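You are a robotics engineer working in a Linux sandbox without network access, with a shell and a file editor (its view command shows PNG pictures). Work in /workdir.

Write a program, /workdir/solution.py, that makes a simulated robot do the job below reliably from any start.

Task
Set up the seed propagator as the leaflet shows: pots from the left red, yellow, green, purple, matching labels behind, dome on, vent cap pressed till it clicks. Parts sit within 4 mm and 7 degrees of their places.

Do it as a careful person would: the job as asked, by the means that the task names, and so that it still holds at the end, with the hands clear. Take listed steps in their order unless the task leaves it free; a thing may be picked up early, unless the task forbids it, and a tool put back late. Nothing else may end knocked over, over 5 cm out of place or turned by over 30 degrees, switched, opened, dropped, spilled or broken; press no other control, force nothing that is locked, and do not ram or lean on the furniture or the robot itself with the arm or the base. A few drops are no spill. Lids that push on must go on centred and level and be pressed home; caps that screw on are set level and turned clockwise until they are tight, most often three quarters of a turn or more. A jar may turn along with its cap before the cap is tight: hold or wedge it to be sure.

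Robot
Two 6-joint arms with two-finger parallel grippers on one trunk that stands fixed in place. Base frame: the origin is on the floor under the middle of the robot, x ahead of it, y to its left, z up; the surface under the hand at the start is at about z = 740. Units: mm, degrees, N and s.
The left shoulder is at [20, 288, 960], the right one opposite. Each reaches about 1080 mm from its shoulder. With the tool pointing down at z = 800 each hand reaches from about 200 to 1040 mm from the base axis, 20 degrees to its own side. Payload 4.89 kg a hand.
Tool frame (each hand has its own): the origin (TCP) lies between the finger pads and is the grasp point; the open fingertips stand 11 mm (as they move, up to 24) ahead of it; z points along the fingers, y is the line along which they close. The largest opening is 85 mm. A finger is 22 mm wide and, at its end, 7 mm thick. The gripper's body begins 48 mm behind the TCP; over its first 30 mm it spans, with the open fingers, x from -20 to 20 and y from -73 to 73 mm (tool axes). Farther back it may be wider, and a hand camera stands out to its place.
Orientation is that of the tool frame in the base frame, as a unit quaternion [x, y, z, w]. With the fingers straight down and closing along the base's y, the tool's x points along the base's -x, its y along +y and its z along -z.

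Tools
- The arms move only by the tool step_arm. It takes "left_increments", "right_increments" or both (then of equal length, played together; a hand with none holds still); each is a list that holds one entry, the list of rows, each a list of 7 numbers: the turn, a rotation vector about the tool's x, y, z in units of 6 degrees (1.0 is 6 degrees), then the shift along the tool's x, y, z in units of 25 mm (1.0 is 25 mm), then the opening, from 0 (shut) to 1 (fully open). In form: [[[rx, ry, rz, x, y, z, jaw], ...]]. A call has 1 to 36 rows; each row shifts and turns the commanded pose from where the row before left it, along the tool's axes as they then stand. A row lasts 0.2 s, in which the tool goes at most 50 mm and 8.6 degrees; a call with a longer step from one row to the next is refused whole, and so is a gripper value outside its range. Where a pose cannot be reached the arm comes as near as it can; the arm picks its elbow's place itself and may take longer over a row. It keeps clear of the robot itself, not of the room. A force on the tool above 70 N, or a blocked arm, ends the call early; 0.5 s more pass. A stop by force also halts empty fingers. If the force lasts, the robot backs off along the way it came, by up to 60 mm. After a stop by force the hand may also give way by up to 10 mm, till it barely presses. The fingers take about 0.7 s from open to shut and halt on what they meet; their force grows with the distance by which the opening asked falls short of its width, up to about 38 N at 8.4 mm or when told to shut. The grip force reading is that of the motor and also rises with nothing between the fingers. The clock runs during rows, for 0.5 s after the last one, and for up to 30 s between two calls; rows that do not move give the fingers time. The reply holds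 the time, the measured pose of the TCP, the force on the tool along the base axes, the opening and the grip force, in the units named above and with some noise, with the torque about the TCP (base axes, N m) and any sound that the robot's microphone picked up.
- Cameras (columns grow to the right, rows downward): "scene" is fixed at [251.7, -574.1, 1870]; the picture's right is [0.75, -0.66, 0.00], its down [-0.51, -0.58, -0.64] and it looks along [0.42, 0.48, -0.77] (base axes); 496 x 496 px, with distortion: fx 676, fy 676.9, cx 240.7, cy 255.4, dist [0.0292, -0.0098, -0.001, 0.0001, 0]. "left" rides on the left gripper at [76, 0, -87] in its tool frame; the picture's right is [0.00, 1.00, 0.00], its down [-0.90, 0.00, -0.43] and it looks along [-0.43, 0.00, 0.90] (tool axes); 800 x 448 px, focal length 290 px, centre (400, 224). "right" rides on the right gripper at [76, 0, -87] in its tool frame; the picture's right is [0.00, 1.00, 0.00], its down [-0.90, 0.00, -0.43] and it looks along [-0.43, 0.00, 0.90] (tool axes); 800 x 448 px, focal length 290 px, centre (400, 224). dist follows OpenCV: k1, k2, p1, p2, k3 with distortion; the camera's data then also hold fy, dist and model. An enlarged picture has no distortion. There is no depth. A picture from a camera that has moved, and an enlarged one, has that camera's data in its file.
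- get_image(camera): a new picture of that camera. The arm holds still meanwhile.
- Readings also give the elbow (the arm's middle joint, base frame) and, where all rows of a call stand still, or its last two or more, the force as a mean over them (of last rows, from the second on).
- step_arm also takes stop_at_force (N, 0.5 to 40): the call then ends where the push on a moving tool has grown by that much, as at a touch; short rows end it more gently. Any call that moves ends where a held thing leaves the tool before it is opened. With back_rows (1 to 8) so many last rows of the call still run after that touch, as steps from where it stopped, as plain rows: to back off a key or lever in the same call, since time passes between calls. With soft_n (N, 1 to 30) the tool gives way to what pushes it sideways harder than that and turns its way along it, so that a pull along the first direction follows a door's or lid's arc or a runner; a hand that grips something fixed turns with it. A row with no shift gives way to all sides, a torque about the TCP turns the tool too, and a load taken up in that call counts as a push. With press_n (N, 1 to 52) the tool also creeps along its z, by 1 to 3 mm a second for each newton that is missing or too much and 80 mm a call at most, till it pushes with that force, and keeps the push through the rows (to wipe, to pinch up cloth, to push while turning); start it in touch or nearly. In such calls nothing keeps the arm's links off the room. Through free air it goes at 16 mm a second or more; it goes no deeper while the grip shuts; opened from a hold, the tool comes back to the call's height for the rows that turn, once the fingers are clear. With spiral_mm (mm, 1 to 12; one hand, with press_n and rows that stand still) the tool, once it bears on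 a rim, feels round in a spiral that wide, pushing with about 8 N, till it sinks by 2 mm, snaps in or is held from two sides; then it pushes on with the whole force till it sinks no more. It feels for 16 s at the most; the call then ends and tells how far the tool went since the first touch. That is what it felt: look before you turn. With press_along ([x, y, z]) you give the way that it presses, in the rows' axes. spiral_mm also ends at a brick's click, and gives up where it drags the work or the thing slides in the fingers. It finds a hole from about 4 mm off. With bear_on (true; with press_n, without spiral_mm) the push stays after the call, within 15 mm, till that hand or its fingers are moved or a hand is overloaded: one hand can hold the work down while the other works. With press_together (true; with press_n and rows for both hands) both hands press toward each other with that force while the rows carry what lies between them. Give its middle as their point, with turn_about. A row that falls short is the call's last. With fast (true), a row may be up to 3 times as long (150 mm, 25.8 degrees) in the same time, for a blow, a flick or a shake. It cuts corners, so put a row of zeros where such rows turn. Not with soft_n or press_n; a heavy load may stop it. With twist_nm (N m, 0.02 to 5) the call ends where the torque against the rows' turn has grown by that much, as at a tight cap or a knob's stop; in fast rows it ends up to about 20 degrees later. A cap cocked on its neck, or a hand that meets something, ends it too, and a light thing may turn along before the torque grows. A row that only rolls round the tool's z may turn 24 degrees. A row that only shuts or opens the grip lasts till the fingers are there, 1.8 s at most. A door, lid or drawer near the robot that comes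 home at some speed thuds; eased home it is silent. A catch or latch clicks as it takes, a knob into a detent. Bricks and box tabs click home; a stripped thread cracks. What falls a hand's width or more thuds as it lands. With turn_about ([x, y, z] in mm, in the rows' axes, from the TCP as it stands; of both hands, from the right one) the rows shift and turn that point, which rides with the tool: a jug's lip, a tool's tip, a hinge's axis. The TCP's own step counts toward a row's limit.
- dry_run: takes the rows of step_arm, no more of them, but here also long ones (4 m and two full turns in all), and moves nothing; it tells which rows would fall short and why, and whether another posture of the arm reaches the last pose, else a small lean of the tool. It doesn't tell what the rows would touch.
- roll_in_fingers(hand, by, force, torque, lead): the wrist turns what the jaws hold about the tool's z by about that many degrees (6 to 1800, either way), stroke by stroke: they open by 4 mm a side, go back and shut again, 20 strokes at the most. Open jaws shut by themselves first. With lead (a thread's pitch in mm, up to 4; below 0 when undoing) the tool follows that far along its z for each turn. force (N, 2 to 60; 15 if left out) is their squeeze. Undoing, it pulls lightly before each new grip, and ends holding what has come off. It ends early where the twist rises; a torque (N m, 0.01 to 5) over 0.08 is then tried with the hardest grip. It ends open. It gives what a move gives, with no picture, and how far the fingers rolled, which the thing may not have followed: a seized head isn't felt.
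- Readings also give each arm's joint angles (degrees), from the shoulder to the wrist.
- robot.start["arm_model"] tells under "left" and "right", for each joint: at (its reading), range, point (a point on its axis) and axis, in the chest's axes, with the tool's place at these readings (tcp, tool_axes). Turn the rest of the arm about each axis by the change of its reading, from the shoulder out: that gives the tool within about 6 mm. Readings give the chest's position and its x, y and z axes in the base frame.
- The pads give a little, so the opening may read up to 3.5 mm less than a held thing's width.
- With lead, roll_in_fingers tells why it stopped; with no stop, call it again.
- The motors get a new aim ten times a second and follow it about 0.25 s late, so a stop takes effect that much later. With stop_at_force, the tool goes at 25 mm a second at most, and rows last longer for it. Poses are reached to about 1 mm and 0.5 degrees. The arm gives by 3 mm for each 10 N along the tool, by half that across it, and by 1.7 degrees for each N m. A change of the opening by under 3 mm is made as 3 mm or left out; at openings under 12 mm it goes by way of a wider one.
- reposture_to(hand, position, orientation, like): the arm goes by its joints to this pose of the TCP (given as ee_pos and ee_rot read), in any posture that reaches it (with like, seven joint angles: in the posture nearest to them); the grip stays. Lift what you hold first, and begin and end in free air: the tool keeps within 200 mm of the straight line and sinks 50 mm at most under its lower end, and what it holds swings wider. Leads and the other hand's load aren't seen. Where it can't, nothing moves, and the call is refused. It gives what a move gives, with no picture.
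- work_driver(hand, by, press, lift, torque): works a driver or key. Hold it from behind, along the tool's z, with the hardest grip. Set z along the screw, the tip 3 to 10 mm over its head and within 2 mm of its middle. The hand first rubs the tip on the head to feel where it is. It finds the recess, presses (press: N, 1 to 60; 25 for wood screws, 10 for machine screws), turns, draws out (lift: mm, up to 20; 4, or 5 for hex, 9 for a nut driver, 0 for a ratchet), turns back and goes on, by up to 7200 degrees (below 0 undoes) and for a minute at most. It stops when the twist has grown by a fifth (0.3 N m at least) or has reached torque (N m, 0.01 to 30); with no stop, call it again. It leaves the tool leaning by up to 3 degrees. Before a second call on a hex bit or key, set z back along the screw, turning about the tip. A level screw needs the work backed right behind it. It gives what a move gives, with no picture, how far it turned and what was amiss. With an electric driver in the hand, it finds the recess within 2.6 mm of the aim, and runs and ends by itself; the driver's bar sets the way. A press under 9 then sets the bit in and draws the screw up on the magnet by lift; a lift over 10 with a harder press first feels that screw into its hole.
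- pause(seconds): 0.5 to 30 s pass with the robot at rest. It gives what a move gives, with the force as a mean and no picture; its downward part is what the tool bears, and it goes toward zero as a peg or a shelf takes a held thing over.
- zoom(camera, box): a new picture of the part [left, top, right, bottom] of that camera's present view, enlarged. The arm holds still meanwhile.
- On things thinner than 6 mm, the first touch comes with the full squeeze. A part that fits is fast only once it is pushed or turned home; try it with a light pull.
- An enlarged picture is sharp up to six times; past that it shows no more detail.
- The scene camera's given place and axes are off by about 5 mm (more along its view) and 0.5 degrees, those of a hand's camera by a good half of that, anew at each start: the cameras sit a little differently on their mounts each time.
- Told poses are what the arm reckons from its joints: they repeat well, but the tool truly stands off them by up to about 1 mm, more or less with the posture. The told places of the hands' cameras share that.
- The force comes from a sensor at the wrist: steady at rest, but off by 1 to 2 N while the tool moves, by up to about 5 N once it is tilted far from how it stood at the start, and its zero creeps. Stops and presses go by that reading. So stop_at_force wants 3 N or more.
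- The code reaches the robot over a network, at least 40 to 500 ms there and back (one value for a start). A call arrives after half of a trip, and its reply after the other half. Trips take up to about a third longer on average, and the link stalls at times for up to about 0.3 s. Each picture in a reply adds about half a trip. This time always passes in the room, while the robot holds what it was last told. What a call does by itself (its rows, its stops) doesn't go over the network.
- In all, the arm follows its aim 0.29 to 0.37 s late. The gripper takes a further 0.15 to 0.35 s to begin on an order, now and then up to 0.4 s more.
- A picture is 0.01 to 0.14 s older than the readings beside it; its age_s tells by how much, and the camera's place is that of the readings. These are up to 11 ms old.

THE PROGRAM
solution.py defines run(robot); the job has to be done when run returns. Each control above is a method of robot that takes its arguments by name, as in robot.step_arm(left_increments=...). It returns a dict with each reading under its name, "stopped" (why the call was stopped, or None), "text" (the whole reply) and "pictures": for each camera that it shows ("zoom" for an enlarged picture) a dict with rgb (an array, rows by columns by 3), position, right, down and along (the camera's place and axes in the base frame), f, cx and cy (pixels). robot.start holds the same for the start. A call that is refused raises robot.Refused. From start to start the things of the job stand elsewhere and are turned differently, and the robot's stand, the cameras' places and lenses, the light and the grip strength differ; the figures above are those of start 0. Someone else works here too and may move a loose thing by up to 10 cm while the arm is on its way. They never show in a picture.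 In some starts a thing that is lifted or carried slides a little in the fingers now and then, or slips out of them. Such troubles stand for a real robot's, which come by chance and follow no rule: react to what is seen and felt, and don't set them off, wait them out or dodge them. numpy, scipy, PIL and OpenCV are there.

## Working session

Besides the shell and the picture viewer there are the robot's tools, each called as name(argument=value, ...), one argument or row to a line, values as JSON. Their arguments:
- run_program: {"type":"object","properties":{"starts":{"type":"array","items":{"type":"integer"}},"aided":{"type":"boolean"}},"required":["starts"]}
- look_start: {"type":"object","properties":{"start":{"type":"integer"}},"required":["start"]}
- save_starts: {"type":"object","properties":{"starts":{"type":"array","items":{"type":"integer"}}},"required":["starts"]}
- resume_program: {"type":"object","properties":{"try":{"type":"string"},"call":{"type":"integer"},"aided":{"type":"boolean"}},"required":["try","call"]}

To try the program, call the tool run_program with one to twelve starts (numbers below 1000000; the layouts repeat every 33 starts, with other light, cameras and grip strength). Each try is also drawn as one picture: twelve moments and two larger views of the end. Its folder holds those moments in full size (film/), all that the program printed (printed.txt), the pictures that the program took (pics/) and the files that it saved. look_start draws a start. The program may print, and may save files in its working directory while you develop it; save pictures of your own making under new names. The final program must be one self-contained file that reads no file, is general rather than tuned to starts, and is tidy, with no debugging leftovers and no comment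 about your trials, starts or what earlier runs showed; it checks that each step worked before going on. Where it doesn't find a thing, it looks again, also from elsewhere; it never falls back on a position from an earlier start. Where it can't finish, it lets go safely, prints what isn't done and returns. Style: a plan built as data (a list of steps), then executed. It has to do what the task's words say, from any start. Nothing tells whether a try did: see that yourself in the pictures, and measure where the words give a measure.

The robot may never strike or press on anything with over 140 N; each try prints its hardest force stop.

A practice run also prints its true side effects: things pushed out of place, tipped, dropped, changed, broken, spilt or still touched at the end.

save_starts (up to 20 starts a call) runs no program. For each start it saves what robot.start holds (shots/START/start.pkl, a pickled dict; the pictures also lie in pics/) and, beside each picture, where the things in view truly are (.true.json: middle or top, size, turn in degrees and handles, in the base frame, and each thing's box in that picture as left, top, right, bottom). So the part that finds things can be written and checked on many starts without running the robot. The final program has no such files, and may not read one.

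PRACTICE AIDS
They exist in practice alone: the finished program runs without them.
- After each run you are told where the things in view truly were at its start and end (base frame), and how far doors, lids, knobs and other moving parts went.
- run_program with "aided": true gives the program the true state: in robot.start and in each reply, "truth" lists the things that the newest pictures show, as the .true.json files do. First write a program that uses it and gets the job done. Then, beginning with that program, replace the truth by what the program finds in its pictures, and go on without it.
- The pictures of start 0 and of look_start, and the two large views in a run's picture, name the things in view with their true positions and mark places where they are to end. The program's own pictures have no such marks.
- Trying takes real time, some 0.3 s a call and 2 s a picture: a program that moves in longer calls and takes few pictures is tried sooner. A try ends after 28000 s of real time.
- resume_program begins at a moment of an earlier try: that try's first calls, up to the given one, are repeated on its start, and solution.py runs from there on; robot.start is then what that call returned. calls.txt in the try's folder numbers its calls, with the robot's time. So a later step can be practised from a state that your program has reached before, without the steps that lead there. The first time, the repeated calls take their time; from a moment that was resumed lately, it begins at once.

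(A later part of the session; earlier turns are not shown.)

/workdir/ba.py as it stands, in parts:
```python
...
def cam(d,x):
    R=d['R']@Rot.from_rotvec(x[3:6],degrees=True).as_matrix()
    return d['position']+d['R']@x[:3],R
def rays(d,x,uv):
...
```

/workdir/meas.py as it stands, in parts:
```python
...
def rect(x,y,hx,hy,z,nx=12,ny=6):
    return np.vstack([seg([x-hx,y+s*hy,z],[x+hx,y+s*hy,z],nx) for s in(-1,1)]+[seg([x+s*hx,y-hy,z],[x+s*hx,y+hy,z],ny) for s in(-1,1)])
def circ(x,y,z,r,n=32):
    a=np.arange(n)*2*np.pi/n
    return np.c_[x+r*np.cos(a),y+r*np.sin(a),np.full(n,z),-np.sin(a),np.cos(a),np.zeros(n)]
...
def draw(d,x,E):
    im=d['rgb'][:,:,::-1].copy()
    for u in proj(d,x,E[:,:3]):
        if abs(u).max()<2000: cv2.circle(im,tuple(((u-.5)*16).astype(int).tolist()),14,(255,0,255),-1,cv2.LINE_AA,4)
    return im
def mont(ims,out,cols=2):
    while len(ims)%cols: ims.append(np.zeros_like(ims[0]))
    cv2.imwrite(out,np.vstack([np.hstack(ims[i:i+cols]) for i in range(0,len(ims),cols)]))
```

View /workdir/tmp/c.png

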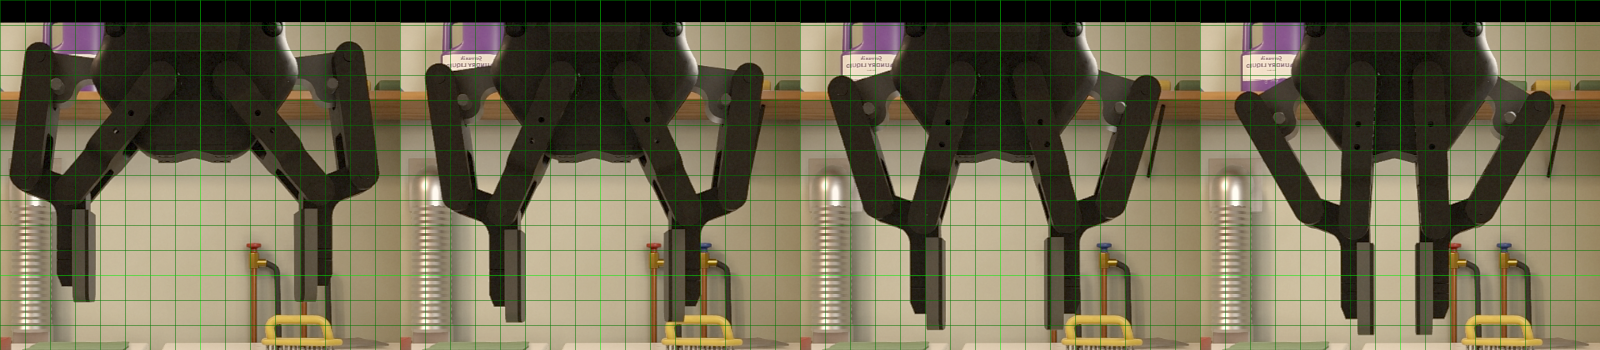

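View /workdir/tmp/b.png

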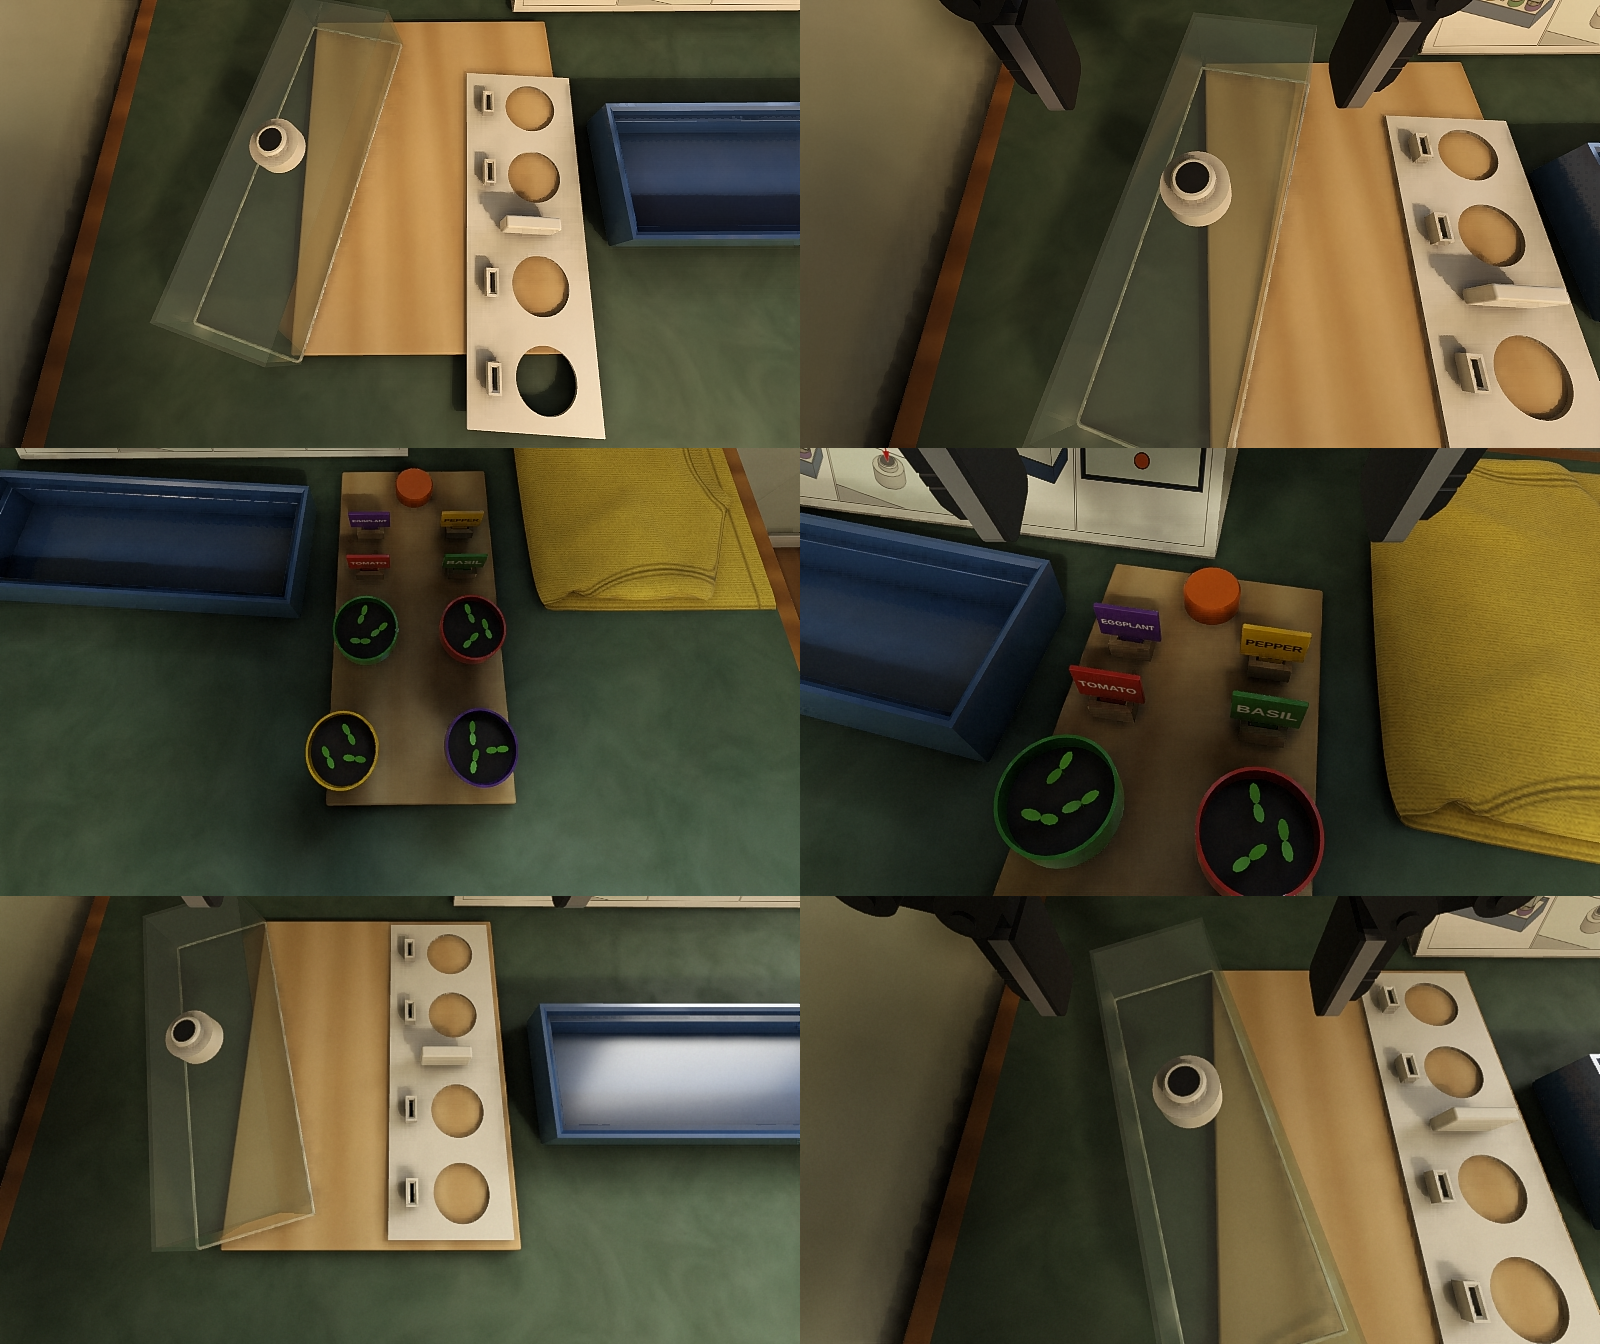

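```bash
mkdir -p /workdir/src; cd /workdir/src; cat > p1_geometry.py <<'E'
"""Sets up the seed propagator: pot plate, pots, labels, dome and vent cap.

Each part is known by its shape and is found by fitting that shape to the edges in the
hand cameras' pictures. Lengths are in mm, angles in degrees and forces in N. A pose is
a 4 x 4 matrix in the base frame; a part's own frame sits in the middle of its underside.
"""
from dataclasses import dataclass, field
from functools import lru_cache

import cv2
import numpy as np
from numpy.linalg import inv, norm
from scipy.optimize import least_squares
from scipy.spatial.transform import Rotation


# ---------------------------------------------------------------- frames and solids

def frame(position=(0, 0, 0), yaw=0.0, pitch=0.0, roll=0.0):
    pose = np.eye(4)
    pose[:3, :3] = Rotation.from_euler("ZYX", [yaw, pitch, roll], degrees=True).as_matrix()
    pose[:3, 3] = position
    return pose


def nudge(change):
    """The pose(s) for a shift and a rotation vector, given as six numbers."""
    change = np.asarray(change, float)
    pose = np.tile(np.eye(4), change.shape[:-1] + (1, 1))
    pose[..., :3, :3] = Rotation.from_rotvec(change[..., 3:], degrees=True).as_matrix()
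    pose[..., :3, 3] = change[..., :3]
    return pose


def raised(pose, height):
    return frame((0, 0, height)) @ pose


def carry(pose, points):
    return np.asarray(points, float) @ pose[:3, :3].T + pose[:3, 3]


def carry_edges(pose, edges):
    return np.hstack([carry(pose, edges[:, :3]), edges[:, 3:] @ pose[:3, :3].T])


def turn_between(a, b):
    """The rotation vector that takes pose a to pose b, in a's axes."""
    return Rotation.from_matrix(a[:3, :3].T @ b[:3, :3]).as_rotvec(degrees=True)


def heading(pose):
    return np.degrees(np.arctan2(pose[1, 0], pose[0, 0]))


def slant(a, b=np.eye(4)):
    """The angle between the z axes of two poses."""
    return np.degrees(np.arccos(np.clip(a[:3, 2] @ b[:3, 2], -1, 1)))


def wrap(angle, period=360.0):
    return (angle + period / 2) % period - period / 2


@dataclass
class Solid:
    """A box or an upright cylinder in the frame of its owner."""
    centre: np.ndarray
    half: np.ndarray
    is_round: bool = False
    is_clear: bool = False

    def distance(self, points):
        offset = points - self.centre
        excess = np.abs(offset) - self.half
        if self.is_round:
            excess = np.c_[norm(offset[:, :2], axis=1) - self.half[0], excess[:, 2]]
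        return norm(np.maximum(excess, 0), axis=1) + np.minimum(excess.max(axis=1), 0)

    def hides(self, eye, points):
        """Which of the points have this solid between them and the eye."""
        start, ray, half = eye - self.centre, points - eye + 1e-9, self.half - 0.3
        near, far = np.sort([(-half - start) / ray, (half - start) / ray], axis=0)
        if self.is_round:
            square = (ray[:, :2] ** 2).sum(axis=1)
            middle = -(ray[:, :2] @ start[:2]) / square
            chord = np.sqrt(np.maximum(
                middle ** 2 - (start[:2] @ start[:2] - half[0] ** 2) / square, 0))
            near[:, 0], far[:, 0] = middle - chord, middle + chord
        enter, leave = near.max(axis=1), far.min(axis=1)
        return (enter < leave) & (leave > 0) & (enter < 1)

    def surface(self, spacing):
        axes = [np.linspace(-1, 1, int(np.ceil(2 * h / spacing)) + 1) for h in self.half]
        grid = np.stack(np.meshgrid(*axes), axis=-1).reshape(-1, 3)
        grid = grid[np.abs(grid).max(axis=1) == 1]
        if self.is_round:
            grid[:, :2] /= np.maximum(norm(grid[:, :2], axis=1, keepdims=True), 1)
        return self.centre + grid * self.half


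def box(half_x, half_y, bottom, top, x=0.0, y=0.0, is_clear=False):
    return Solid(np.array([x, y, (bottom + top) / 2]),
                 np.array([half_x, half_y, (top - bottom) / 2]), is_clear=is_clear)


def cylinder(radius, bottom, top):
    return Solid(np.array([0, 0, (bottom + top) / 2]),
                 np.array([radius, radius, (top - bottom) / 2]), is_round=True)


def line(start, end, count):
    """Edge samples: each row is a point and the edge's direction there."""
    start, span = np.array(start, float), np.subtract(end, start)
    along = (np.arange(count)[:, None] + 0.7) / (count + 0.4)
    return np.hstack([start + along * span, np.tile(span / norm(span), (count, 1))])


def rectangle(half_x, half_y, z, counts, x=0.0, y=0.0):
    return np.vstack(
        [line((x - half_x, y + s * half_y, z), (x + half_x, y + s * half_y, z), counts[0])
         for s in (-1, 1)]
        + [line((x + s * half_x, y - half_y, z), (x + s * half_x, y + half_y, z), counts[1])
           for s in (-1, 1)])


def circle(radius, z, count, x=0.0, y=0.0):
    angle = np.linspace(0, 2 * np.pi, count, endpoint=False)
    cos, sin, zero = np.cos(angle), np.sin(angle), np.zeros(count)
    return np.c_[x + radius * cos, y + radius * sin, z + zero, -sin, cos, zero]


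def uprights(half_x, half_y, bottom, top, count):
    return np.vstack([line((sx * half_x, sy * half_y, bottom), (sx * half_x, sy * half_y, top), count)
                      for sx in (-1, 1) for sy in (-1, 1)])


E
cat > p2_parts.py <<'E'
# ---------------------------------------------------------------- the parts

@dataclass(eq=False)
class Grip:
    """Where a part is held: the jaws close along its x axis, reaching down to `low`."""
    width: float
    low: float


@dataclass(eq=False)
class Shape:
    height: float
    symmetry: float        # the turn about z that leaves it the same; 0 for a round part
    cell: float            # the spacing of the grid on which it is searched for
    outline: np.ndarray    # a few edges that show from anywhere above
    edges: np.ndarray
    solids: list
    skin: np.ndarray = None    # points that show its colour
    grip: Grip = None

    @property
    def radius(self):
        return norm(self.edges[:, :2], axis=1).max()


STATIONS = (-111.0, -45.0, 45.0, 111.0)    # along the plate, from the left
HOLE_Y, SOCKET_Y = -10.0, 31.0

TROUGH = Shape(
    height=52, symmetry=180, cell=6,
    outline=rectangle(150.5, 55.5, 52, (8, 4)),
    edges=np.vstack([rectangle(152, 57, 52, (40, 18)), rectangle(149, 54, 52, (20, 9)),
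                     rectangle(146, 51, 49, (10, 5))]),
    solids=[box(152, 57, 0, 5)]
    + [box(152, 1.5, 0, 52, y=s * 55.5) for s in (-1, 1)]
    + [box(1.5, 57, 0, 52, x=s * 150.5) for s in (-1, 1)]
    + [box(152, 3, 0, 49, y=s * 54) for s in (-1, 1)]
    + [box(3, 57, 0, 49, x=s * 149) for s in (-1, 1)],
    skin=rectangle(149, 54, 50, (6, 3))[:, :3])

PLATE = Shape(
    height=34, symmetry=360, cell=6,
    outline=np.vstack([rectangle(145, 50, 4, (3, 1))]
                      + [circle(23, 4, 5, x, HOLE_Y) for x in STATIONS]),
    edges=np.vstack([rectangle(145, 50, 4, (24, 9))]
                    + [circle(23, 4, 24, x, HOLE_Y) for x in STATIONS]
                    + [rectangle(10.4, 4.9, 16, (4, 2), x, SOCKET_Y) for x in STATIONS]
                    + [rectangle(7.3, 1.8, 14.5, (4, 1), x, SOCKET_Y) for x in STATIONS]),
    solids=[box(145, 50, 0, 4), box(5, 22, 4, 34)]
    + [box(10.4, 4.9, 4, 14.5, x, SOCKET_Y) for x in STATIONS],
    grip=Grip(width=10, low=9))

POT = Shape(
    height=53, symmetry=0, cell=3,
    outline=circle(25.2, 53, 16),
    edges=np.vstack([circle(26, 53, 40), circle(24.3, 53, 40), circle(26, 33, 24),
                     circle(18.6, 0, 20)]),
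    solids=[cylinder(26, 33, 52), cylinder(20.5, 16, 33), cylinder(18.6, 0, 16)],
    skin=circle(25.2, 52, 12)[:, :3],
    grip=Grip(width=52, low=37))

LABEL = Shape(
    height=43, symmetry=180, cell=3,
    outline=np.vstack([line((-19, 0, z), (19, 0, z), 4) for z in (17, 43)]
                      + [line((x, 0, 17), (x, 0, 43), 3) for x in (-19, 19)]),
    edges=np.vstack([rectangle(19, 1.5, 43, (14, 1)), rectangle(19, 1.5, 17, (12, 1)),
                     uprights(19, 1.5, 17, 43, 9), uprights(7, 1.5, 0, 17, 5),
                     rectangle(7, 1.5, 0, (5, 1))]),
    solids=[box(19, 1.5, 17, 43), box(7, 1.5, 0, 17)],
    skin=np.array([(x, 0, z) for x in (-15, -5, 5, 15) for z in (21, 39)], float),
    grip=Grip(width=38, low=21))

DOME = Shape(
    height=93, symmetry=180, cell=4,
    outline=np.vstack([circle(8.9, 93.3, 6), circle(19, 86, 10), rectangle(143.5, 48.5, 0, (4, 1))]),
    edges=np.vstack([circle(8.9, 93.3, 28), circle(19, 86, 36), circle(19, 68, 24),
                     rectangle(144.5, 49.5, 0, (24, 8)), rectangle(142.5, 47.5, 0, (24, 8)),
                     rectangle(139, 44, 68, (20, 6))]),
    solids=[box(144.5, 49.5, 0, 68, is_clear=True), cylinder(19, 68, 86), cylinder(12.4, 86, 93)],
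    grip=Grip(width=38, low=71))

CAP = Shape(
    height=16, symmetry=0, cell=3,
    outline=circle(18.5, 15.5, 16),
    edges=np.vstack([circle(18.5, 15.7, 48), circle(19, 0, 32)]),
    solids=[cylinder(18.5, 0, 15.5)],
    skin=np.vstack([circle(13, 16, 8), circle(4, 16, 2)])[:, :3],
    grip=Grip(width=38, low=2.5))

# A colour is its hue, the spread of that hue, and the least saturation.
COLOURS = {"red": (2, 13, 0.45), "orange": (20, 10, 0.62), "yellow": (44, 12, 0.62),
           "green": (118, 32, 0.40), "blue": (218, 28, 0.25), "purple": (278, 38, 0.30)}


@dataclass(eq=False)
class Part:
    name: str
    shape: Shape
    colour: str = None
    pose: np.ndarray = None
    is_seated: bool = False

    @property
    def middle(self):
        return carry(self.pose, (0, 0, self.shape.height / 2))

    def placed_solids(self):
        return [(self.pose, solid) for solid in self.shape.solids]


E
cat > p3_vision.py <<'E'
# ---------------------------------------------------------------- seeing

EDGE_BINS = 8
RANDOM = np.random.default_rng(0)


class View:
    """A picture with the pose of its camera, and the maps that are derived from it."""

    def __init__(self, picture, mount, blinds):
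        axes = np.array([picture["right"], picture["down"], picture["along"]], float).T
        self.told = np.eye(4)
        self.told[:3, :3] = Rotation.from_matrix(axes).as_matrix()
        self.told[:3, 3] = picture["position"]
        self.camera = self.told @ mount
        self.blinds = blinds
        self.focal = float(picture["f"])
        self.centre = np.array([picture["cx"], picture["cy"]], float) - 0.5
        rgb = np.asarray(picture["rgb"], np.float32)
        self.size = np.array(rgb.shape[1::-1])
        self.smooth = cv2.GaussianBlur(rgb, (0, 0), 0.8)
        self.hsv = cv2.cvtColor(self.smooth, cv2.COLOR_RGB2HSV)
        self.directed = self._directed_edges(rgb)
        self._maps = {}

    @staticmethod
    def _directed_edges(rgb):
        """How clearly an edge runs through each pixel, for each direction, from 0 to 1."""
        level = np.log(cv2.GaussianBlur(rgb, (0, 0), 1.0) + 16)
        gx = cv2.Sobel(level, cv2.CV_32F, 1, 0, scale=1 / 8)
        gy = cv2.Sobel(level, cv2.CV_32F, 0, 1, scale=1 / 8)
        xx, xy, yy = (gx * gx).mean(axis=2), (gx * gy).mean(axis=2), (gy * gy).mean(axis=2)
        maps = []
        for angle in np.arange(EDGE_BINS) * np.pi / EDGE_BINS:
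            cos, sin = float(np.cos(angle)), float(np.sin(angle))
            along = cos * cos * xx + 2 * cos * sin * xy + sin * sin * yy
            across = np.sqrt(np.maximum(xx + yy - 4 * along, 0))
            maps.append(across / (across + 0.035))
        return maps

    def edge_maps(self, slack):
        """The edge maps, widened by `slack` pixels; clutter of all directions counts less."""
        if slack not in self._maps:
            maps = np.array([widened(m, slack) for m in self.directed])
            self._maps[slack] = maps - 0.5 * maps.min(axis=0)
        return self._maps[slack]

    def colour_map(self, colour, slack):
        if (colour, slack) not in self._maps:
            hue, spread, saturation = COLOURS[colour]
            likeness = np.exp(-0.5 * (wrap(self.hsv[..., 0] - hue) / spread) ** 4)
            likeness *= np.clip((self.hsv[..., 1] - saturation) / 0.2 + 0.5, 0, 1)
            likeness *= np.clip(self.hsv[..., 2] / 15 - 0.7, 0, 1)
            self._maps[colour, slack] = widened(likeness, slack)
        return self._maps[colour, slack]

    def project(self, points, camera=None):
        camera = self.camera if camera is None else camera
        local = (points - camera[:3, 3]) @ camera[:3, :3]
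        return self.centre + self.focal * local[:, :2] / np.maximum(local[:, 2:], 1)

    def ground(self, pixels, height):
        """Where the rays through these pixels meet a level plane."""
        rays = np.c_[(pixels - self.centre) / self.focal, np.ones(len(pixels))] @ self.camera[:3, :3].T
        drop = np.maximum(-rays[:, 2:], 0.3)
        return self.camera[:3, 3] + rays * (self.camera[2, 3] - height) / drop

    def scale(self, point):
        """Pixels per mm at a point."""
        return self.focal / max((point - self.camera[:3, 3]) @ self.camera[:3, 2], 30)

    def shows(self, points, solids):
        pixels = self.project(points)
        seen = ((pixels > 5) & (pixels < self.size - 6)).all(axis=1)
        for pose, solid in self.blinds + solids:
            if not solid.is_clear and seen.any():
                back = inv(pose)
                seen &= ~solid.hides(carry(back, self.camera[:3, 3]), carry(back, points))
        return seen

    def _look_up(self, maps, points, poses, directions=None):
        """The mean of the map's values at the points, for each of many poses."""
        local = (inv(self.camera) @ poses).astype(np.float32)
        place = local[:, :3, :3] @ points.T.astype(np.float32) + local[:, :3, 3:]
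        depth = np.maximum(place[:, 2], 1)
        x, y = place[:, 0] / depth, place[:, 1] / depth
        column = (x * self.focal + float(self.centre[0] + 0.5)).astype(np.int32)
        row = (y * self.focal + float(self.centre[1] + 0.5)).astype(np.int32)
        inside = (column > 0) & (column < self.size[0]) & (row > 0) & (row < self.size[1])
        index = (row * int(self.size[0]) + column) * inside
        if directions is not None:
            way = local[:, :3, :3] @ directions.T.astype(np.float32)
            angle = np.arctan2(way[:, 1] - y * way[:, 2], way[:, 0] - x * way[:, 2])
            bins = (angle * (EDGE_BINS / np.pi) + EDGE_BINS + 0.5).astype(np.int32) % EDGE_BINS
            index = index + bins * int(self.size.prod())
        return (maps.ravel()[index] * inside).mean(axis=1)

    def colour_match(self, part, skin, poses, slack):
        if part.colour is None or len(skin) == 0:
            return np.ones(len(poses))
        return self._look_up(self.colour_map(part.colour, slack), skin, poses)

    def match(self, part, edges, skin, poses, slack):
        """How well the picture bears out each of the poses."""
        strength = self._look_up(self.edge_maps(slack), edges[:, :3], poses, edges[:, 3:])
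        return strength * (0.2 + 0.8 * self.colour_match(part, skin, poses, slack))

    def nearest_edges(self, edges, reach):
        """Finds the picture's edge beside each sample: (found, its pixel, its normal)."""
        pixels = self.project(edges[:, :3])
        along = self.project(edges[:, :3] + 0.1 * edges[:, 3:]) - pixels
        along /= norm(along, axis=1, keepdims=True) + 1e-9
        normal = np.c_[-along[:, 1], along[:, 0]]
        steps = np.arange(-reach - 1, reach + 1.01, 0.5)
        profile = 0
        for aside in (-2, -1, 0, 1, 2):
            at = (pixels + aside * along)[:, None] + steps[:, None] * normal[:, None]
            at = at.astype(np.float32)
            profile = profile + cv2.remap(self.smooth, at[..., 0], at[..., 1], cv2.INTER_LINEAR) / 5
        slope = norm(profile[:, 2:] - profile[:, :-2], axis=2)
        before, peak, after, steps = slope[:, :-2], slope[:, 1:-1], slope[:, 2:], steps[2:-2]
        merit = np.sqrt(peak) * np.exp(-0.5 * (steps / reach) ** 2)
        merit *= (peak >= before) & (peak >= after) & (peak > 2.5)
        best = np.arange(len(edges)), merit.argmax(axis=1)
        bend = np.minimum(before[best] - 2 * peak[best] + after[best], -1e-6)
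        offset = steps[best[1]] + np.clip(0.25 * (before[best] - after[best]) / bend, -0.5, 0.5)
        return merit[best] > 0, pixels + normal * offset[:, None], normal


def widened(image, slack):
    if slack == 0:
        return image
    disc = cv2.getStructuringElement(cv2.MORPH_ELLIPSE, (2 * slack + 1, 2 * slack + 1))
    return cv2.GaussianBlur(cv2.dilate(image, disc), (0, 0), 0.4 * slack)


@dataclass
class Freedom:
    """How far a part may be from where it is thought to be, along and about the axes of `pivot`."""
    pivot: np.ndarray
    spread: np.ndarray

    def moved(self, pose, amounts):
        return self.pivot @ nudge(amounts * self.spread) @ inv(self.pivot) @ pose


def resting(part, shift, rise, turn, tip=0.0):
    """The freedom of a part that stands on something."""
    pivot = frame(carry(part.pose, part.shape.outline[:, :3].mean(axis=0)))
    return Freedom(pivot, np.array([shift, shift, rise, tip, tip, turn * bool(part.shape.symmetry)]))


@dataclass
class Sighting:
    pose: np.ndarray
    share: float = 0.0      # of the part's edges, the share that is in view
    support: float = 0.0    # of those, the share that the picture bears out
    colour: float = 0.0
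    merit: float = 0.0

    @property
    def is_sure(self):
        return self.support > 0.55 and self.colour > 0.45 and self.merit > 0.2


def in_view(view, part, pose, others):
    """The part's edges and skin points that the camera can see, in the part's frame."""
    shape = part.shape
    own = [(pose, solid) for solid in shape.solids]
    edges = shape.edges[view.shows(carry(pose, shape.edges[:, :3]), own + others)]
    skin = np.zeros((0, 3)) if shape.skin is None else shape.skin
    return edges, skin[view.shows(carry(pose, skin), others)]


def misfits(view, camera, edges, pose, pixels, normals):
    return ((view.project(carry(pose, edges[:, :3]), camera) - pixels) * normals).sum(axis=1)


def paired(view, edges, pose, reach):
    found, pixels, normals = view.nearest_edges(carry_edges(pose, edges), reach)
    return edges[found], pixels[found], normals[found]


def appraise(view, part, pose, others):
    edges, skin = in_view(view, part, pose, others)
    if len(edges) < 15:
        return Sighting(pose)
    kept, pixels, normals = paired(view, edges, pose, 2.5)
    tolerance = max(0.9, 0.25 * view.scale(pose[:3, 3]))
    close = np.abs(misfits(view, view.camera, kept, pose, pixels, normals)) < tolerance
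    return Sighting(pose, len(edges) / len(part.shape.edges), close.sum() / len(edges),
                    view.colour_match(part, skin, pose[None], 1)[0],
                    view.match(part, edges, skin, pose[None], 0)[0])


def polish(view, part, amounts, freedom, others):
    """Fits the part's edges to the picture's, to a fraction of a pixel."""
    for reach in (3.5, 2.5, 2.0):
        pose = freedom.moved(part.pose, amounts)
        edges, _ = in_view(view, part, pose, others)
        if len(edges) < 15:
            break
        edges, pixels, normals = paired(view, edges, pose, reach)

        def residuals(trial):
            moved = freedom.moved(part.pose, trial)
            return np.r_[misfits(view, view.camera, edges, moved, pixels, normals), 0.5 * trial]

        amounts = least_squares(residuals, amounts, loss="soft_l1", f_scale=reach / 8, max_nfev=15).x
    return appraise(view, part, freedom.moved(part.pose, amounts), others)


def track(view, part, freedom, others):
    """Finds a part near the pose that it is thought to have."""
    edges, skin = in_view(view, part, part.pose, others)
    if len(edges) < 15:
        return Sighting(part.pose)
    scale = view.scale(part.middle)
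    swing = max(freedom.spread[:3].max(), np.radians(freedom.spread[3:].max()) * part.shape.radius)
    trials, best = RANDOM.normal(size=(2500, 6)), np.zeros(6)
    for narrowing in (0.5, 0.33, 0.2, 0.12, 0.06, 0.03, 0.0):
        slack = int(min(round(narrowing * swing * scale), 8))
        trials[0] = best
        merit = view.match(part, edges, skin, freedom.moved(part.pose, trials), slack)
        elite = trials[np.argsort(0.002 * (trials ** 2).sum(axis=1) - merit)[:40]]
        best, scatter = elite[0], np.cov(elite.T) * 0.5 + np.eye(6) * (0.4 * narrowing) ** 2
        trials = elite[RANDOM.integers(40, size=1200)]
        trials = trials + RANDOM.multivariate_normal(np.zeros(6), scatter, size=1200)
    fits = [polish(view, part, start, freedom, others) for start in (np.zeros(6), best)]
    return max(fits, key=lambda fit: fit.merit * fit.support)


def search(view, part, posture, others):
    """Looks all over the picture for a part that lies like `posture`, at any heading."""
    shape = part.shape
    height = carry(posture, shape.outline[:, :3])[:, 2].mean()
    corners = view.ground(np.array([(0, 0), (0, 1), (1, 0), (1, 1)]) * view.size, height)
    spans = [np.arange(low, high, shape.cell)
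             for low, high in zip(corners.min(axis=0)[:2], corners.max(axis=0)[:2])]
    places = np.stack(np.meshgrid(*spans, [0.0]), axis=-1).reshape(-1, 3)
    places = places[view.shows(places + (0, 0, height), [])]
    slack = int(round(0.7 * shape.cell * view.scale(corners.mean(axis=0))))
    period = shape.symmetry if slant(posture) < 1 else 360
    yaws = np.arange(0, max(period, 1), np.degrees(1.3 * shape.cell / shape.radius))
    poses, merits = [], []
    for yaw in yaws:
        trials = np.tile(frame(yaw=yaw) @ posture, (len(places), 1, 1))
        trials[:, :3, 3] += places
        if part.colour is not None:
            trials = trials[view.colour_match(part, shape.skin, trials, slack) > 0.5]
        merit = view.match(part, shape.outline, shape.skin, trials, slack)
        poses.append(trials[np.argsort(-merit)[:60]])
    poses = np.concatenate(poses)
    merits = view.match(part, shape.edges, shape.skin, poses, slack)
    fits = []
    while len(poses) and len(fits) < 4:
        guess = Part(part.name, shape, part.colour, poses[merits.argmax()])
        turn = np.degrees(shape.cell / shape.radius)
        fits.append(track(view, guess, resting(guess, shape.cell, 8, turn), others))
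        apart = norm((poses - guess.pose)[:, :3] @ (shape.radius, 0, 0, 1), axis=1) > 12
        poses, merits = poses[apart], merits[apart]
    return max(fits, key=lambda fit: fit.merit * fit.support * fit.share ** 0.5,
               default=Sighting(posture))


def fit_mount(sights, parts):
    """Finds how a camera truly sits on its hand, from (view, part, edges, pose) of many views.

    Returns the correction to the camera's told pose, the parts' poses and the typical misfit.
    """
    freedoms = [resting(part, 10, 10, 5, 0.5) for part in parts]
    mount_spread = np.array([5, 5, 8, 0.6, 0.6, 0.6])

    def unpack(values):
        return nudge(values[:6] * mount_spread), {
            part: freedom.moved(part.pose, amounts)
            for part, freedom, amounts in zip(parts, freedoms, values[6:].reshape(-1, 6))}

    def residuals(values):
        mount, poses = unpack(values)
        return np.concatenate([0.5 * values] + [
            misfits(view, view.told @ mount, edges, poses[part], pixels, normals)
            for view, part, (edges, pixels, normals) in pairs])

    pairs = [(view, part, paired(view, edges, pose, 2.0)) for view, part, edges, pose in sights]
    values = np.zeros(6 + 6 * len(parts))
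    for softness in (3.0, 0.3):
        fit = least_squares(residuals, values, loss="soft_l1", f_scale=softness)
        values = fit.x
    return *unpack(values), np.quantile(np.abs(fit.fun[len(values):]), 0.7)


E
cd ..; cat > t_search.py <<'E'
import sys,json,glob,time,numpy as np,cv2
exec(''.join(open(f).read() for f in sorted(glob.glob('src/p[123]_*.py'))))
def load(name):
    d=json.load(open(name+'.json')); d['rgb']=cv2.imread(name+'.png')[:,:,::-1].copy(); return d
def truth(i):
    T={}
    for f in glob.glob(f'shots/{i%33}/pics/*.true.json'):
        for t in json.load(open(f))['things']: T[t['name']]=t
    return T
L=[('stoneware trough',TROUGH,'blue','ovM',740),('pot plate',PLATE,None,'ovL',746),('clear dome',DOME,None,'ovL',746),('vent cap',CAP,'orange','ovR',746)]
L+=[(c+' seedling pot',POT,c,'ovR',746) for c in ['red','yellow','green','purple']]
L+=[(n+' label',LABEL,c,'ovR',746) for n,c in zip(['tomato','pepper','basil','eggplant'],['red','yellow','green','purple'])]
if __name__=='__main__':
  for n,sh,c,pic,z in L:
    if len(sys.argv)>1 and not any(a in n for a in sys.argv[1:]): continue
    o=[]
    for i in [31,0,2,7,14,15,17,22,23,25]:
        v=View(load(f'runs/005_start{i}/{pic}'),np.eye(4),[])
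        t0=time.time(); p=Part(n,sh,c); s=search(v,p,frame((0,0,z)),[]); p.pose=s.pose; t=truth(i)[n]
        e=p.middle-t['centre']; dy=wrap(heading(s.pose)-t['yaw'],sh.symmetry) if sh.symmetry else 0
        o.append(f"{i}:{'' if norm(e[:2])<9 and abs(dy)<5 else '**BAD**'}{e[0]:.0f},{e[1]:.0f},{e[2]:.0f},{dy:.0f} s{s.support:.2f} c{s.colour:.2f} m{s.merit:.2f}")
    print(n,f'{time.time()-t0:.1f}s',' | '.join(o),flush=True)
E
python3 t_search.py
```

```text
stoneware trough 0.7s 31:**BAD**1,9,-16,-0 s0.79 c0.96 m0.60 | 0:2,-0,-1,-0 s0.95 c0.74 m0.51 | 2:-4,1,3,-0 s0.93 c0.94 m0.71 | 7:5,5,-27,0 s0.74 c0.92 m0.59 | 14:-3,-2,3,-0 s0.98 c0.87 m0.66 | 15:6,6,-6,-0 s0.91 c0.92 m0.65 | 17:0,3,-7,-0 s0.99 c0.98 m0.70 | 22:1,-4,-2,-0 s0.82 c0.64 m0.49 | 23:-1,-4,0,0 s0.99 c0.89 m0.67 | 25:1,-6,-15,-0 s0.71 c0.93 m0.60
pot plate 1.1s 31:-2,0,7,-0 s0.95 c1.00 m0.81 | 0:2,-1,-1,-0 s0.93 c1.00 m0.80 | 2:-4,-2,3,-0 s0.95 c1.00 m0.81 | 7:-1,2,-0,0 s0.94 c1.00 m0.77 | 14:-4,-2,3,-0 s0.97 c1.00 m0.84 | 15:3,1,3,-0 s0.94 c1.00 m0.80 | 17:-0,2,-8,-0 s0.96 c1.00 m0.80 | 22:-1,3,-1,-0 s0.92 c1.00 m0.81 | 23:-1,-4,0,1 s0.95 c1.00 m0.84 | 25:-3,-3,-1,-0 s0.92 c1.00 m0.80
clear dome 1.3s 31:-2,0,7,-0 s0.73 c1.00 m0.58 | 0:2,-1,-1,-0 s0.76 c1.00 m0.64 | 2:**BAD**7,-201,-9,29 s0.50 c1.00 m0.42 | 7:-2,2,1,0 s0.74 c1.00 m0.58 | 14:-3,-3,3,-0 s0.73 c1.00 m0.60 | 15:3,1,4,-0 s0.78 c1.00 m0.59 | 17:**BAD**-5,-194,17,-15 s0.38 c1.00 m0.45 | 22:-0,3,-0,-0 s0.65 c1.00 m0.63 | 23:**BAD**0,3,-7,-8 s0.31 c1.00 m0.34 | 25:-1,-3,-2,-0 s0.76 c1.00 m0.64
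vent cap 0.3s 31:4,-7,-8,0 s0.94 c1.00 m0.75 | 0:6,1,-13,0 s0.92 c1.00 m0.75 | 2:**BAD**12,1,-13,0 s0.92 c1.00 m0.73 | 7:**BAD**-50,49,-9,0 s0.71 c0.77 m0.32 | 14:1,-0,-5,0 s0.92 c1.00 m0.71 | 15:3,2,-10,0 s0.89 c1.00 m0.74 | 17:4,2,-8,0 s0.91 c0.99 m0.78 | 22:7,2,-14,0 s0.85 c1.00 m0.76 | 23:**BAD**9,-5,-13,0 s0.98 c1.00 m0.74 | 25:**BAD**-58,51,-64,0 s0.61 c0.77 m0.28
red seedling pot 0.2s 31:4,-7,-20,0 s0.43 c1.00 m0.84 | 0:-0,-1,-10,0 s0.62 c1.00 m0.80 | 2:**BAD**10,2,-17,0 s0.56 c1.00 m0.79 | 7:6,-2,-9,0 s0.66 c1.00 m0.74 | 14:2,-1,-19,0 s0.42 c1.00 m0.81 | 15:1,2,-10,0 s0.55 c1.00 m0.76 | 17:-1,1,-5,0 s0.59 c0.97 m0.81 | 22:2,-0,-14,0 s0.47 c1.00 m0.78 | 23:5,-6,-16,0 s0.46 c1.00 m0.72 | 25:3,0,-10,0 s0.69 c0.94 m0.65
yellow seedling pot 0.3s 31:-2,-2,-9,0 s0.62 c1.00 m0.81 | 0:-3,2,-12,0 s0.57 c1.00 m0.84 | 2:7,1,-8,0 s0.76 c1.00 m0.78 | 7:6,0,-12,0 s0.64 c0.99 m0.78 | 14:-3,1,-0,0 s0.75 c1.00 m0.76 | 15:0,2,-5,0 s0.84 c1.00 m0.79 | 17:-4,4,-9,0 s0.61 c1.00 m0.80 | 22:-1,4,-9,0 s0.57 c0.98 m0.74 | 23:2,-4,-3,0 s0.95 c0.95 m0.76 | 25:2,3,-16,0 s0.60 c0.99 m0.83
green seedling pot 0.3s 31:-1,-5,-2,0 s0.77 c0.98 m0.76 | 0:3,2,-20,0 s0.45 c0.97 m0.79 | 2:**BAD**9,4,-15,0 s0.69 c0.98 m0.73 | 7:6,-0,-10,0 s0.62 c0.98 m0.68 | 14:1,3,-11,0 s0.57 c0.97 m0.69 | 15:1,2,-5,0 s0.82 c0.95 m0.67 | 17:-2,2,1,0 s0.77 c0.96 m0.71 | 22:4,3,-21,0 s0.47 c0.99 m0.70 | 23:4,-3,-12,0 s0.58 c0.93 m0.70 | 25:2,2,-8,0 s0.74 c0.86 m0.60
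purple seedling pot 0.2s 31:-2,-5,-2,0 s0.68 c0.99 m0.78 | 0:-2,-3,-14,0 s0.53 c0.99 m0.77 | 2:7,1,-11,0 s0.56 c1.00 m0.76 | 7:4,-0,-6,0 s0.78 c1.00 m0.80 | 14:-3,0,-1,0 s0.70 c1.00 m0.80 | 15:-0,2,-5,0 s0.75 c0.98 m0.74 | 17:-4,0,-7,0 s0.59 c1.00 m0.83 | 22:-1,1,-7,0 s0.46 c1.00 m0.81 | 23:2,-6,-12,0 s0.57 c0.95 m0.67 | 25:2,-0,-10,0 s0.67 c0.85 m0.65
tomato label 0.4s 31:-1,-6,-2,-0 s0.79 c0.89 m0.50 | 0:-1,1,-3,-0 s0.86 c0.89 m0.48 | 2:6,-3,-2,-0 s0.74 c0.92 m0.49 | 7:5,0,-3,-0 s0.80 c1.00 m0.58 | 14:-1,0,6,-0 s0.71 c0.96 m0.42 | 15:-2,-2,2,0 s0.58 c0.98 m0.51 | 17:-3,1,3,-0 s0.78 c0.87 m0.52 | 22:-0,2,-3,0 s0.92 c0.94 m0.58 | 23:2,-4,-3,1 s0.91 c0.97 m0.58 | 25:2,2,-7,0 s0.78 c0.97 m0.59
pepper label 0.5s 31:**BAD**47,-72,3,89 s0.39 c1.00 m0.39 | 0:**BAD**-201,65,-191,83 s0.53 c0.97 m0.61 | 2:**BAD**61,-59,-358,-84 s0.56 c0.72 m0.46 | 7:**BAD**-183,109,-47,89 s0.46 c0.89 m0.37 | 14:**BAD**28,-65,-18,88 s0.46 c0.82 m0.32 | 15:**BAD**34,-67,-11,-89 s0.48 c0.89 m0.55 | 17:-1,2,1,-2 s0.74 c0.99 m0.55 | 22:**BAD**-62,-125,2,24 s0.75 c1.00 m0.49 | 23:**BAD**-55,-139,-7,23 s0.75 c0.95 m0.44 | 25:4,1,-10,-1 s0.60 c0.88 m0.51
basil label 0.6s 31:**BAD**-154,-0,-27,87 s0.57 c0.85 m0.36 | 0:**BAD**-56,118,-114,-61 s0.33 c0.65 m0.37 | 2:**BAD**-32,83,-15,-36 s0.39 c0.70 m0.26 | 7:**BAD**-77,55,-23,64 s0.49 c0.56 m0.22 | 14:**BAD**-153,6,15,87 s0.55 c0.94 m0.42 | 15:-0,1,-4,1 s0.73 c0.47 m0.33 | 17:**BAD**-76,117,-19,-39 s0.43 c0.66 m0.28 | 22:**BAD**-152,1,-23,87 s0.50 c0.97 m0.39 | 23:**BAD**-51,112,-38,-83 s0.43 c0.60 m0.32 | 25:**BAD**-66,111,20,-81 s0.42 c0.71 m0.33
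eggplant label 0.4s 31:**BAD**-220,-81,-25,-18 s0.49 c0.70 m0.28 | 0:**BAD**-223,-95,-75,-21 s0.41 c0.62 m0.23 | 2:**BAD**-147,-49,-234,-23 s0.41 c0.99 m0.69 | 7:**BAD**-209,-109,-11,16 s0.43 c0.62 m0.31 | 14:1,1,-6,-0 s0.90 c0.92 m0.52 | 15:-1,-1,-3,-0 s0.71 c0.64 m0.33 | 17:**BAD**-243,-66,-274,85 s0.54 c0.98 m0.58 | 22:0,2,-3,-0 s0.93 c0.97 m0.56 | 23:2,-4,-3,0 s0.91 c0.49 m0.34 | 25:**BAD**-185,-137,-68,29 s0.36 c0.51 m0.25
```

```bash
cd /workdir; cat > m5.py <<'E'
from meas import *
R='runs/004_start31/'
x=np.array([-0.41,-2.48,7.39,-0.08,-0.13,0.05])
L=lambda s:[load(R+n) for n in s.split()]
cal=' '.join(f'cal{i}' for i in range(6))
pics=L(cal+' plA trA trB trC plC')+[load('runs/005_start31/'+n) for n in ('ovL','ovM')]
for hx,hy,z in [(152,57,792),(149,54,792),(146,51,788),(140,45,778),(152,57,740)]:
    tr=lambda p:place(rect(0,0,p['hx'],p['hy'],0,30,12),800.8,139.0,p['z'],-90.13)
    p,_=fit(pics,tr,dict(hx=hx,hy=hy,z=z),['hx','hy','z'],[2,1.5,1.5],x,False)
pics=L(cal+' knA knC doC plC')+[load('runs/005_start31/'+n) for n in ('ovL','dome')]+[load('runs/003_start31/'+n) for n in ('dome','dome2','plate')]
E=[]
for hx,hy,z in [(144.5,49.5,752),(142.5,47.5,752),(139,44,820),(139,41,820)]:
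    tr=lambda p:place(rect(0,0,p['hx'],p['hy'],0,30,12),816.19,503,p['z'],-.14)
    p,_=fit(pics,tr,dict(hx=hx,hy=hy,z=z),['hx','hy','z'],[2,1.5,1.5],x,False); E.append(tr(p))
ims=[draw(d,x,np.vstack(E)) for d in (pics[-3],pics[8])]
# right camera on labels/cap
P=[load('runs/003_start31/'+n) for n in ('labels','pot','pots')]+[load('runs/005_start31/'+n) for n in ('lab','ovR')]
def pots(p): return np.vstack([circ(a+p['x'],b+p['y'],805,r) for a in (705,792) for b in (-77,-163) for r in (p['r'],p['r2'])])
p,xr=fit(P,pots,dict(x=0,y=0,r=26,r2=24.3),['x','y'],[20,12,8,4,2],np.zeros(6))
p,xr=fit(P,pots,p,['x','y','r2'],[2,2],xr)
cap=lambda q:circ(q['x'],q['y'],q['z'],q['r'])
q,_=fit(P,cap,dict(x=945+p['x'],y=-120+p['y'],z=768,r=18.5),['x','y','z','r'],[4,3,2],xr,False)
lab=lambda q:np.vstack([place(np.vstack([rect(0,0,19,1.5,43,8,1),rect(0,0,19,1.5,17,8,1)]),a+p['x'],b+p['y'],752,90) for a in (857,899) for b in (-77,-163)])
E=np.vstack([pots(p),cap(q),lab(q),circ(q['x'],q['y'],752,19)])
mont(ims+[draw(P[0],xr,E),draw(P[1],xr,E)],'tmp/a.png')
E
python3 m5.py
cat > t_col.py <<'E'
from t_search import *
for n,sh,c,pic,z in L:
    if c is None: continue
    o=[]
    for i in [31,0,2,14,15,17,22,23]:
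        v=View(load(f'runs/005_start{i}/'+('lab' if pic=='ovR' else pic)),np.eye(4),[]); t=truth(i)[n]
        p=Part(n,sh,c,frame((*t['centre'][:2],t['foot_top_z'][0]),t['yaw']))
        s=track(v,p,resting(p,3,3,1),[])
        u=v.project(carry(s.pose,sh.skin)).round().astype(int); u=u[(u>0).all(1)&(u<v.size).all(1)]
        if len(u)==0: continue
        h=v.hsv[u[:,1],u[:,0]]; o.append(f'{np.median(wrap(h[:,0]-COLOURS[c][0]))+COLOURS[c][0]:.0f},{np.median(h[:,1]):.2f},{np.median(h[:,2]):.0f}')
    print(n,' | '.join(o))
E
python3 t_col.py
```

```text
{'hx': (152.09, 0.02), 'hy': (57.13, 0.02), 'z': (791.8, 0.03)} [-0.41 -2.48  7.39 -0.08 -0.13  0.05] [] med 0.28 561
{'hx': (148.98, 0.02), 'hy': (53.98, 0.03), 'z': (791.82, 0.04)} [-0.41 -2.48  7.39 -0.08 -0.13  0.05] [] med 0.34 511
{'hx': (145.95, 0.02), 'hy': (51.01, 0.02), 'z': (788.68, 0.03)} [-0.41 -2.48  7.39 -0.08 -0.13  0.05] [] med 0.39 550
{'hx': (140.06, 0.03), 'hy': (45.23, 0.03), 'z': (776.89, 0.05)} [-0.41 -2.48  7.39 -0.08 -0.13  0.05] [] med 0.44 531
{'hx': (151.54, 0.05), 'hy': (56.31, 0.03), 'z': (740.11, 0.16)} [-0.41 -2.48  7.39 -0.08 -0.13  0.05] [] med 0.27 280
{'hx': (144.07, 0.08), 'hy': (49.42, 0.02), 'z': (752.65, 0.04)} [-0.41 -2.48  7.39 -0.08 -0.13  0.05] [] med 0.44 637
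{'hx': (142.41, 0.05), 'hy': (47.16, 0.02), 'z': (752.75, 0.04)} [-0.41 -2.48  7.39 -0.08 -0.13  0.05] [] med 0.47 672
{'hx': (139.24, 0.06), 'hy': (43.54, 0.03), 'z': (821.46, 0.07)} [-0.41 -2.48  7.39 -0.08 -0.13  0.05] [] med 0.39 235
{'hx': (139.93, 0.08), 'hy': (40.71, 0.05), 'z': (820.63, 0.06)} [-0.41 -2.48  7.39 -0.08 -0.13  0.05] [] med 0.21 181
{'x': (2.21, 0.16), 'y': (0.28, 0.2)} [ 1.59  1.19  3.62 -0.25  0.66 -0.06] [0.21 0.15 0.1  0.02 0.02 0.01] med 0.16 588
{'x': (2.22, 0.16), 'y': (0.4, 0.2), 'r2': (24.28, 0.01)} [ 1.68  1.26  3.68 -0.24  0.67 -0.06] [0.21 0.15 0.1  0.02 0.02 0.01] med 0.14 596
{'x': (948.19, 0.44), 'y': (-119.74, 0.06), 'z': (766.92, 0.55), 'r': (17.81, 0.05)} [ 1.68  1.26  3.68 -0.24  0.67 -0.06] [] med 0.18 127
stoneware trough 219,0.27,95 | 217,0.25,100 | 219,0.39,91 | 221,0.38,100 | 220,0.40,99 | 215,0.36,121 | 216,0.30,85 | 216,0.39,104
vent cap 22,0.87,189 | 21,0.86,187 | 23,0.86,199 | 23,0.91,192 | 22,0.93,254 | 24,0.81,240 | 22,0.92,149 | 19,0.94,187
red seedling pot 5,0.55,153 | 5,0.66,154 | 5,0.60,162 | 3,0.72,127 | 3,0.74,201 | 5,0.67,163 | 3,0.69,98 | 1,0.70,108
yellow seedling pot 
green seedling pot 109,0.58,91 | 106,0.63,93 | 106,0.62,101 | 112,0.62,87 | 101,0.64,147 | 109,0.58,136 | 113,0.61,66 | 103,0.62,63
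purple seedling pot 
tomato label 8,0.90,86 | 9,0.88,92 | 8,0.90,109 | 7,0.90,107 | 6,0.91,192 | 9,0.88,123 | 8,0.92,77 | 6,0.94,91
pepper label 36,0.96,112 | 36,0.97,101 | 37,0.95,136 | 41,0.99,142 | 38,0.97,235 | 40,0.94,152 | 40,0.99,99 | 34,0.99,121
basil label 79,0.68,53 | 76,0.71,48 | 84,0.67,72 | 88,0.68,65 | 88,0.70,126 | 82,0.68,78 | 95,0.73,37 | 81,0.68,44
eggplant label 323,0.56,48 | 316,0.55,49 | 327,0.56,56 | 288,0.64,67 | 311,0.60,99 | 315,0.50,71 | 288,0.65,48 | 312,0.65,54
```

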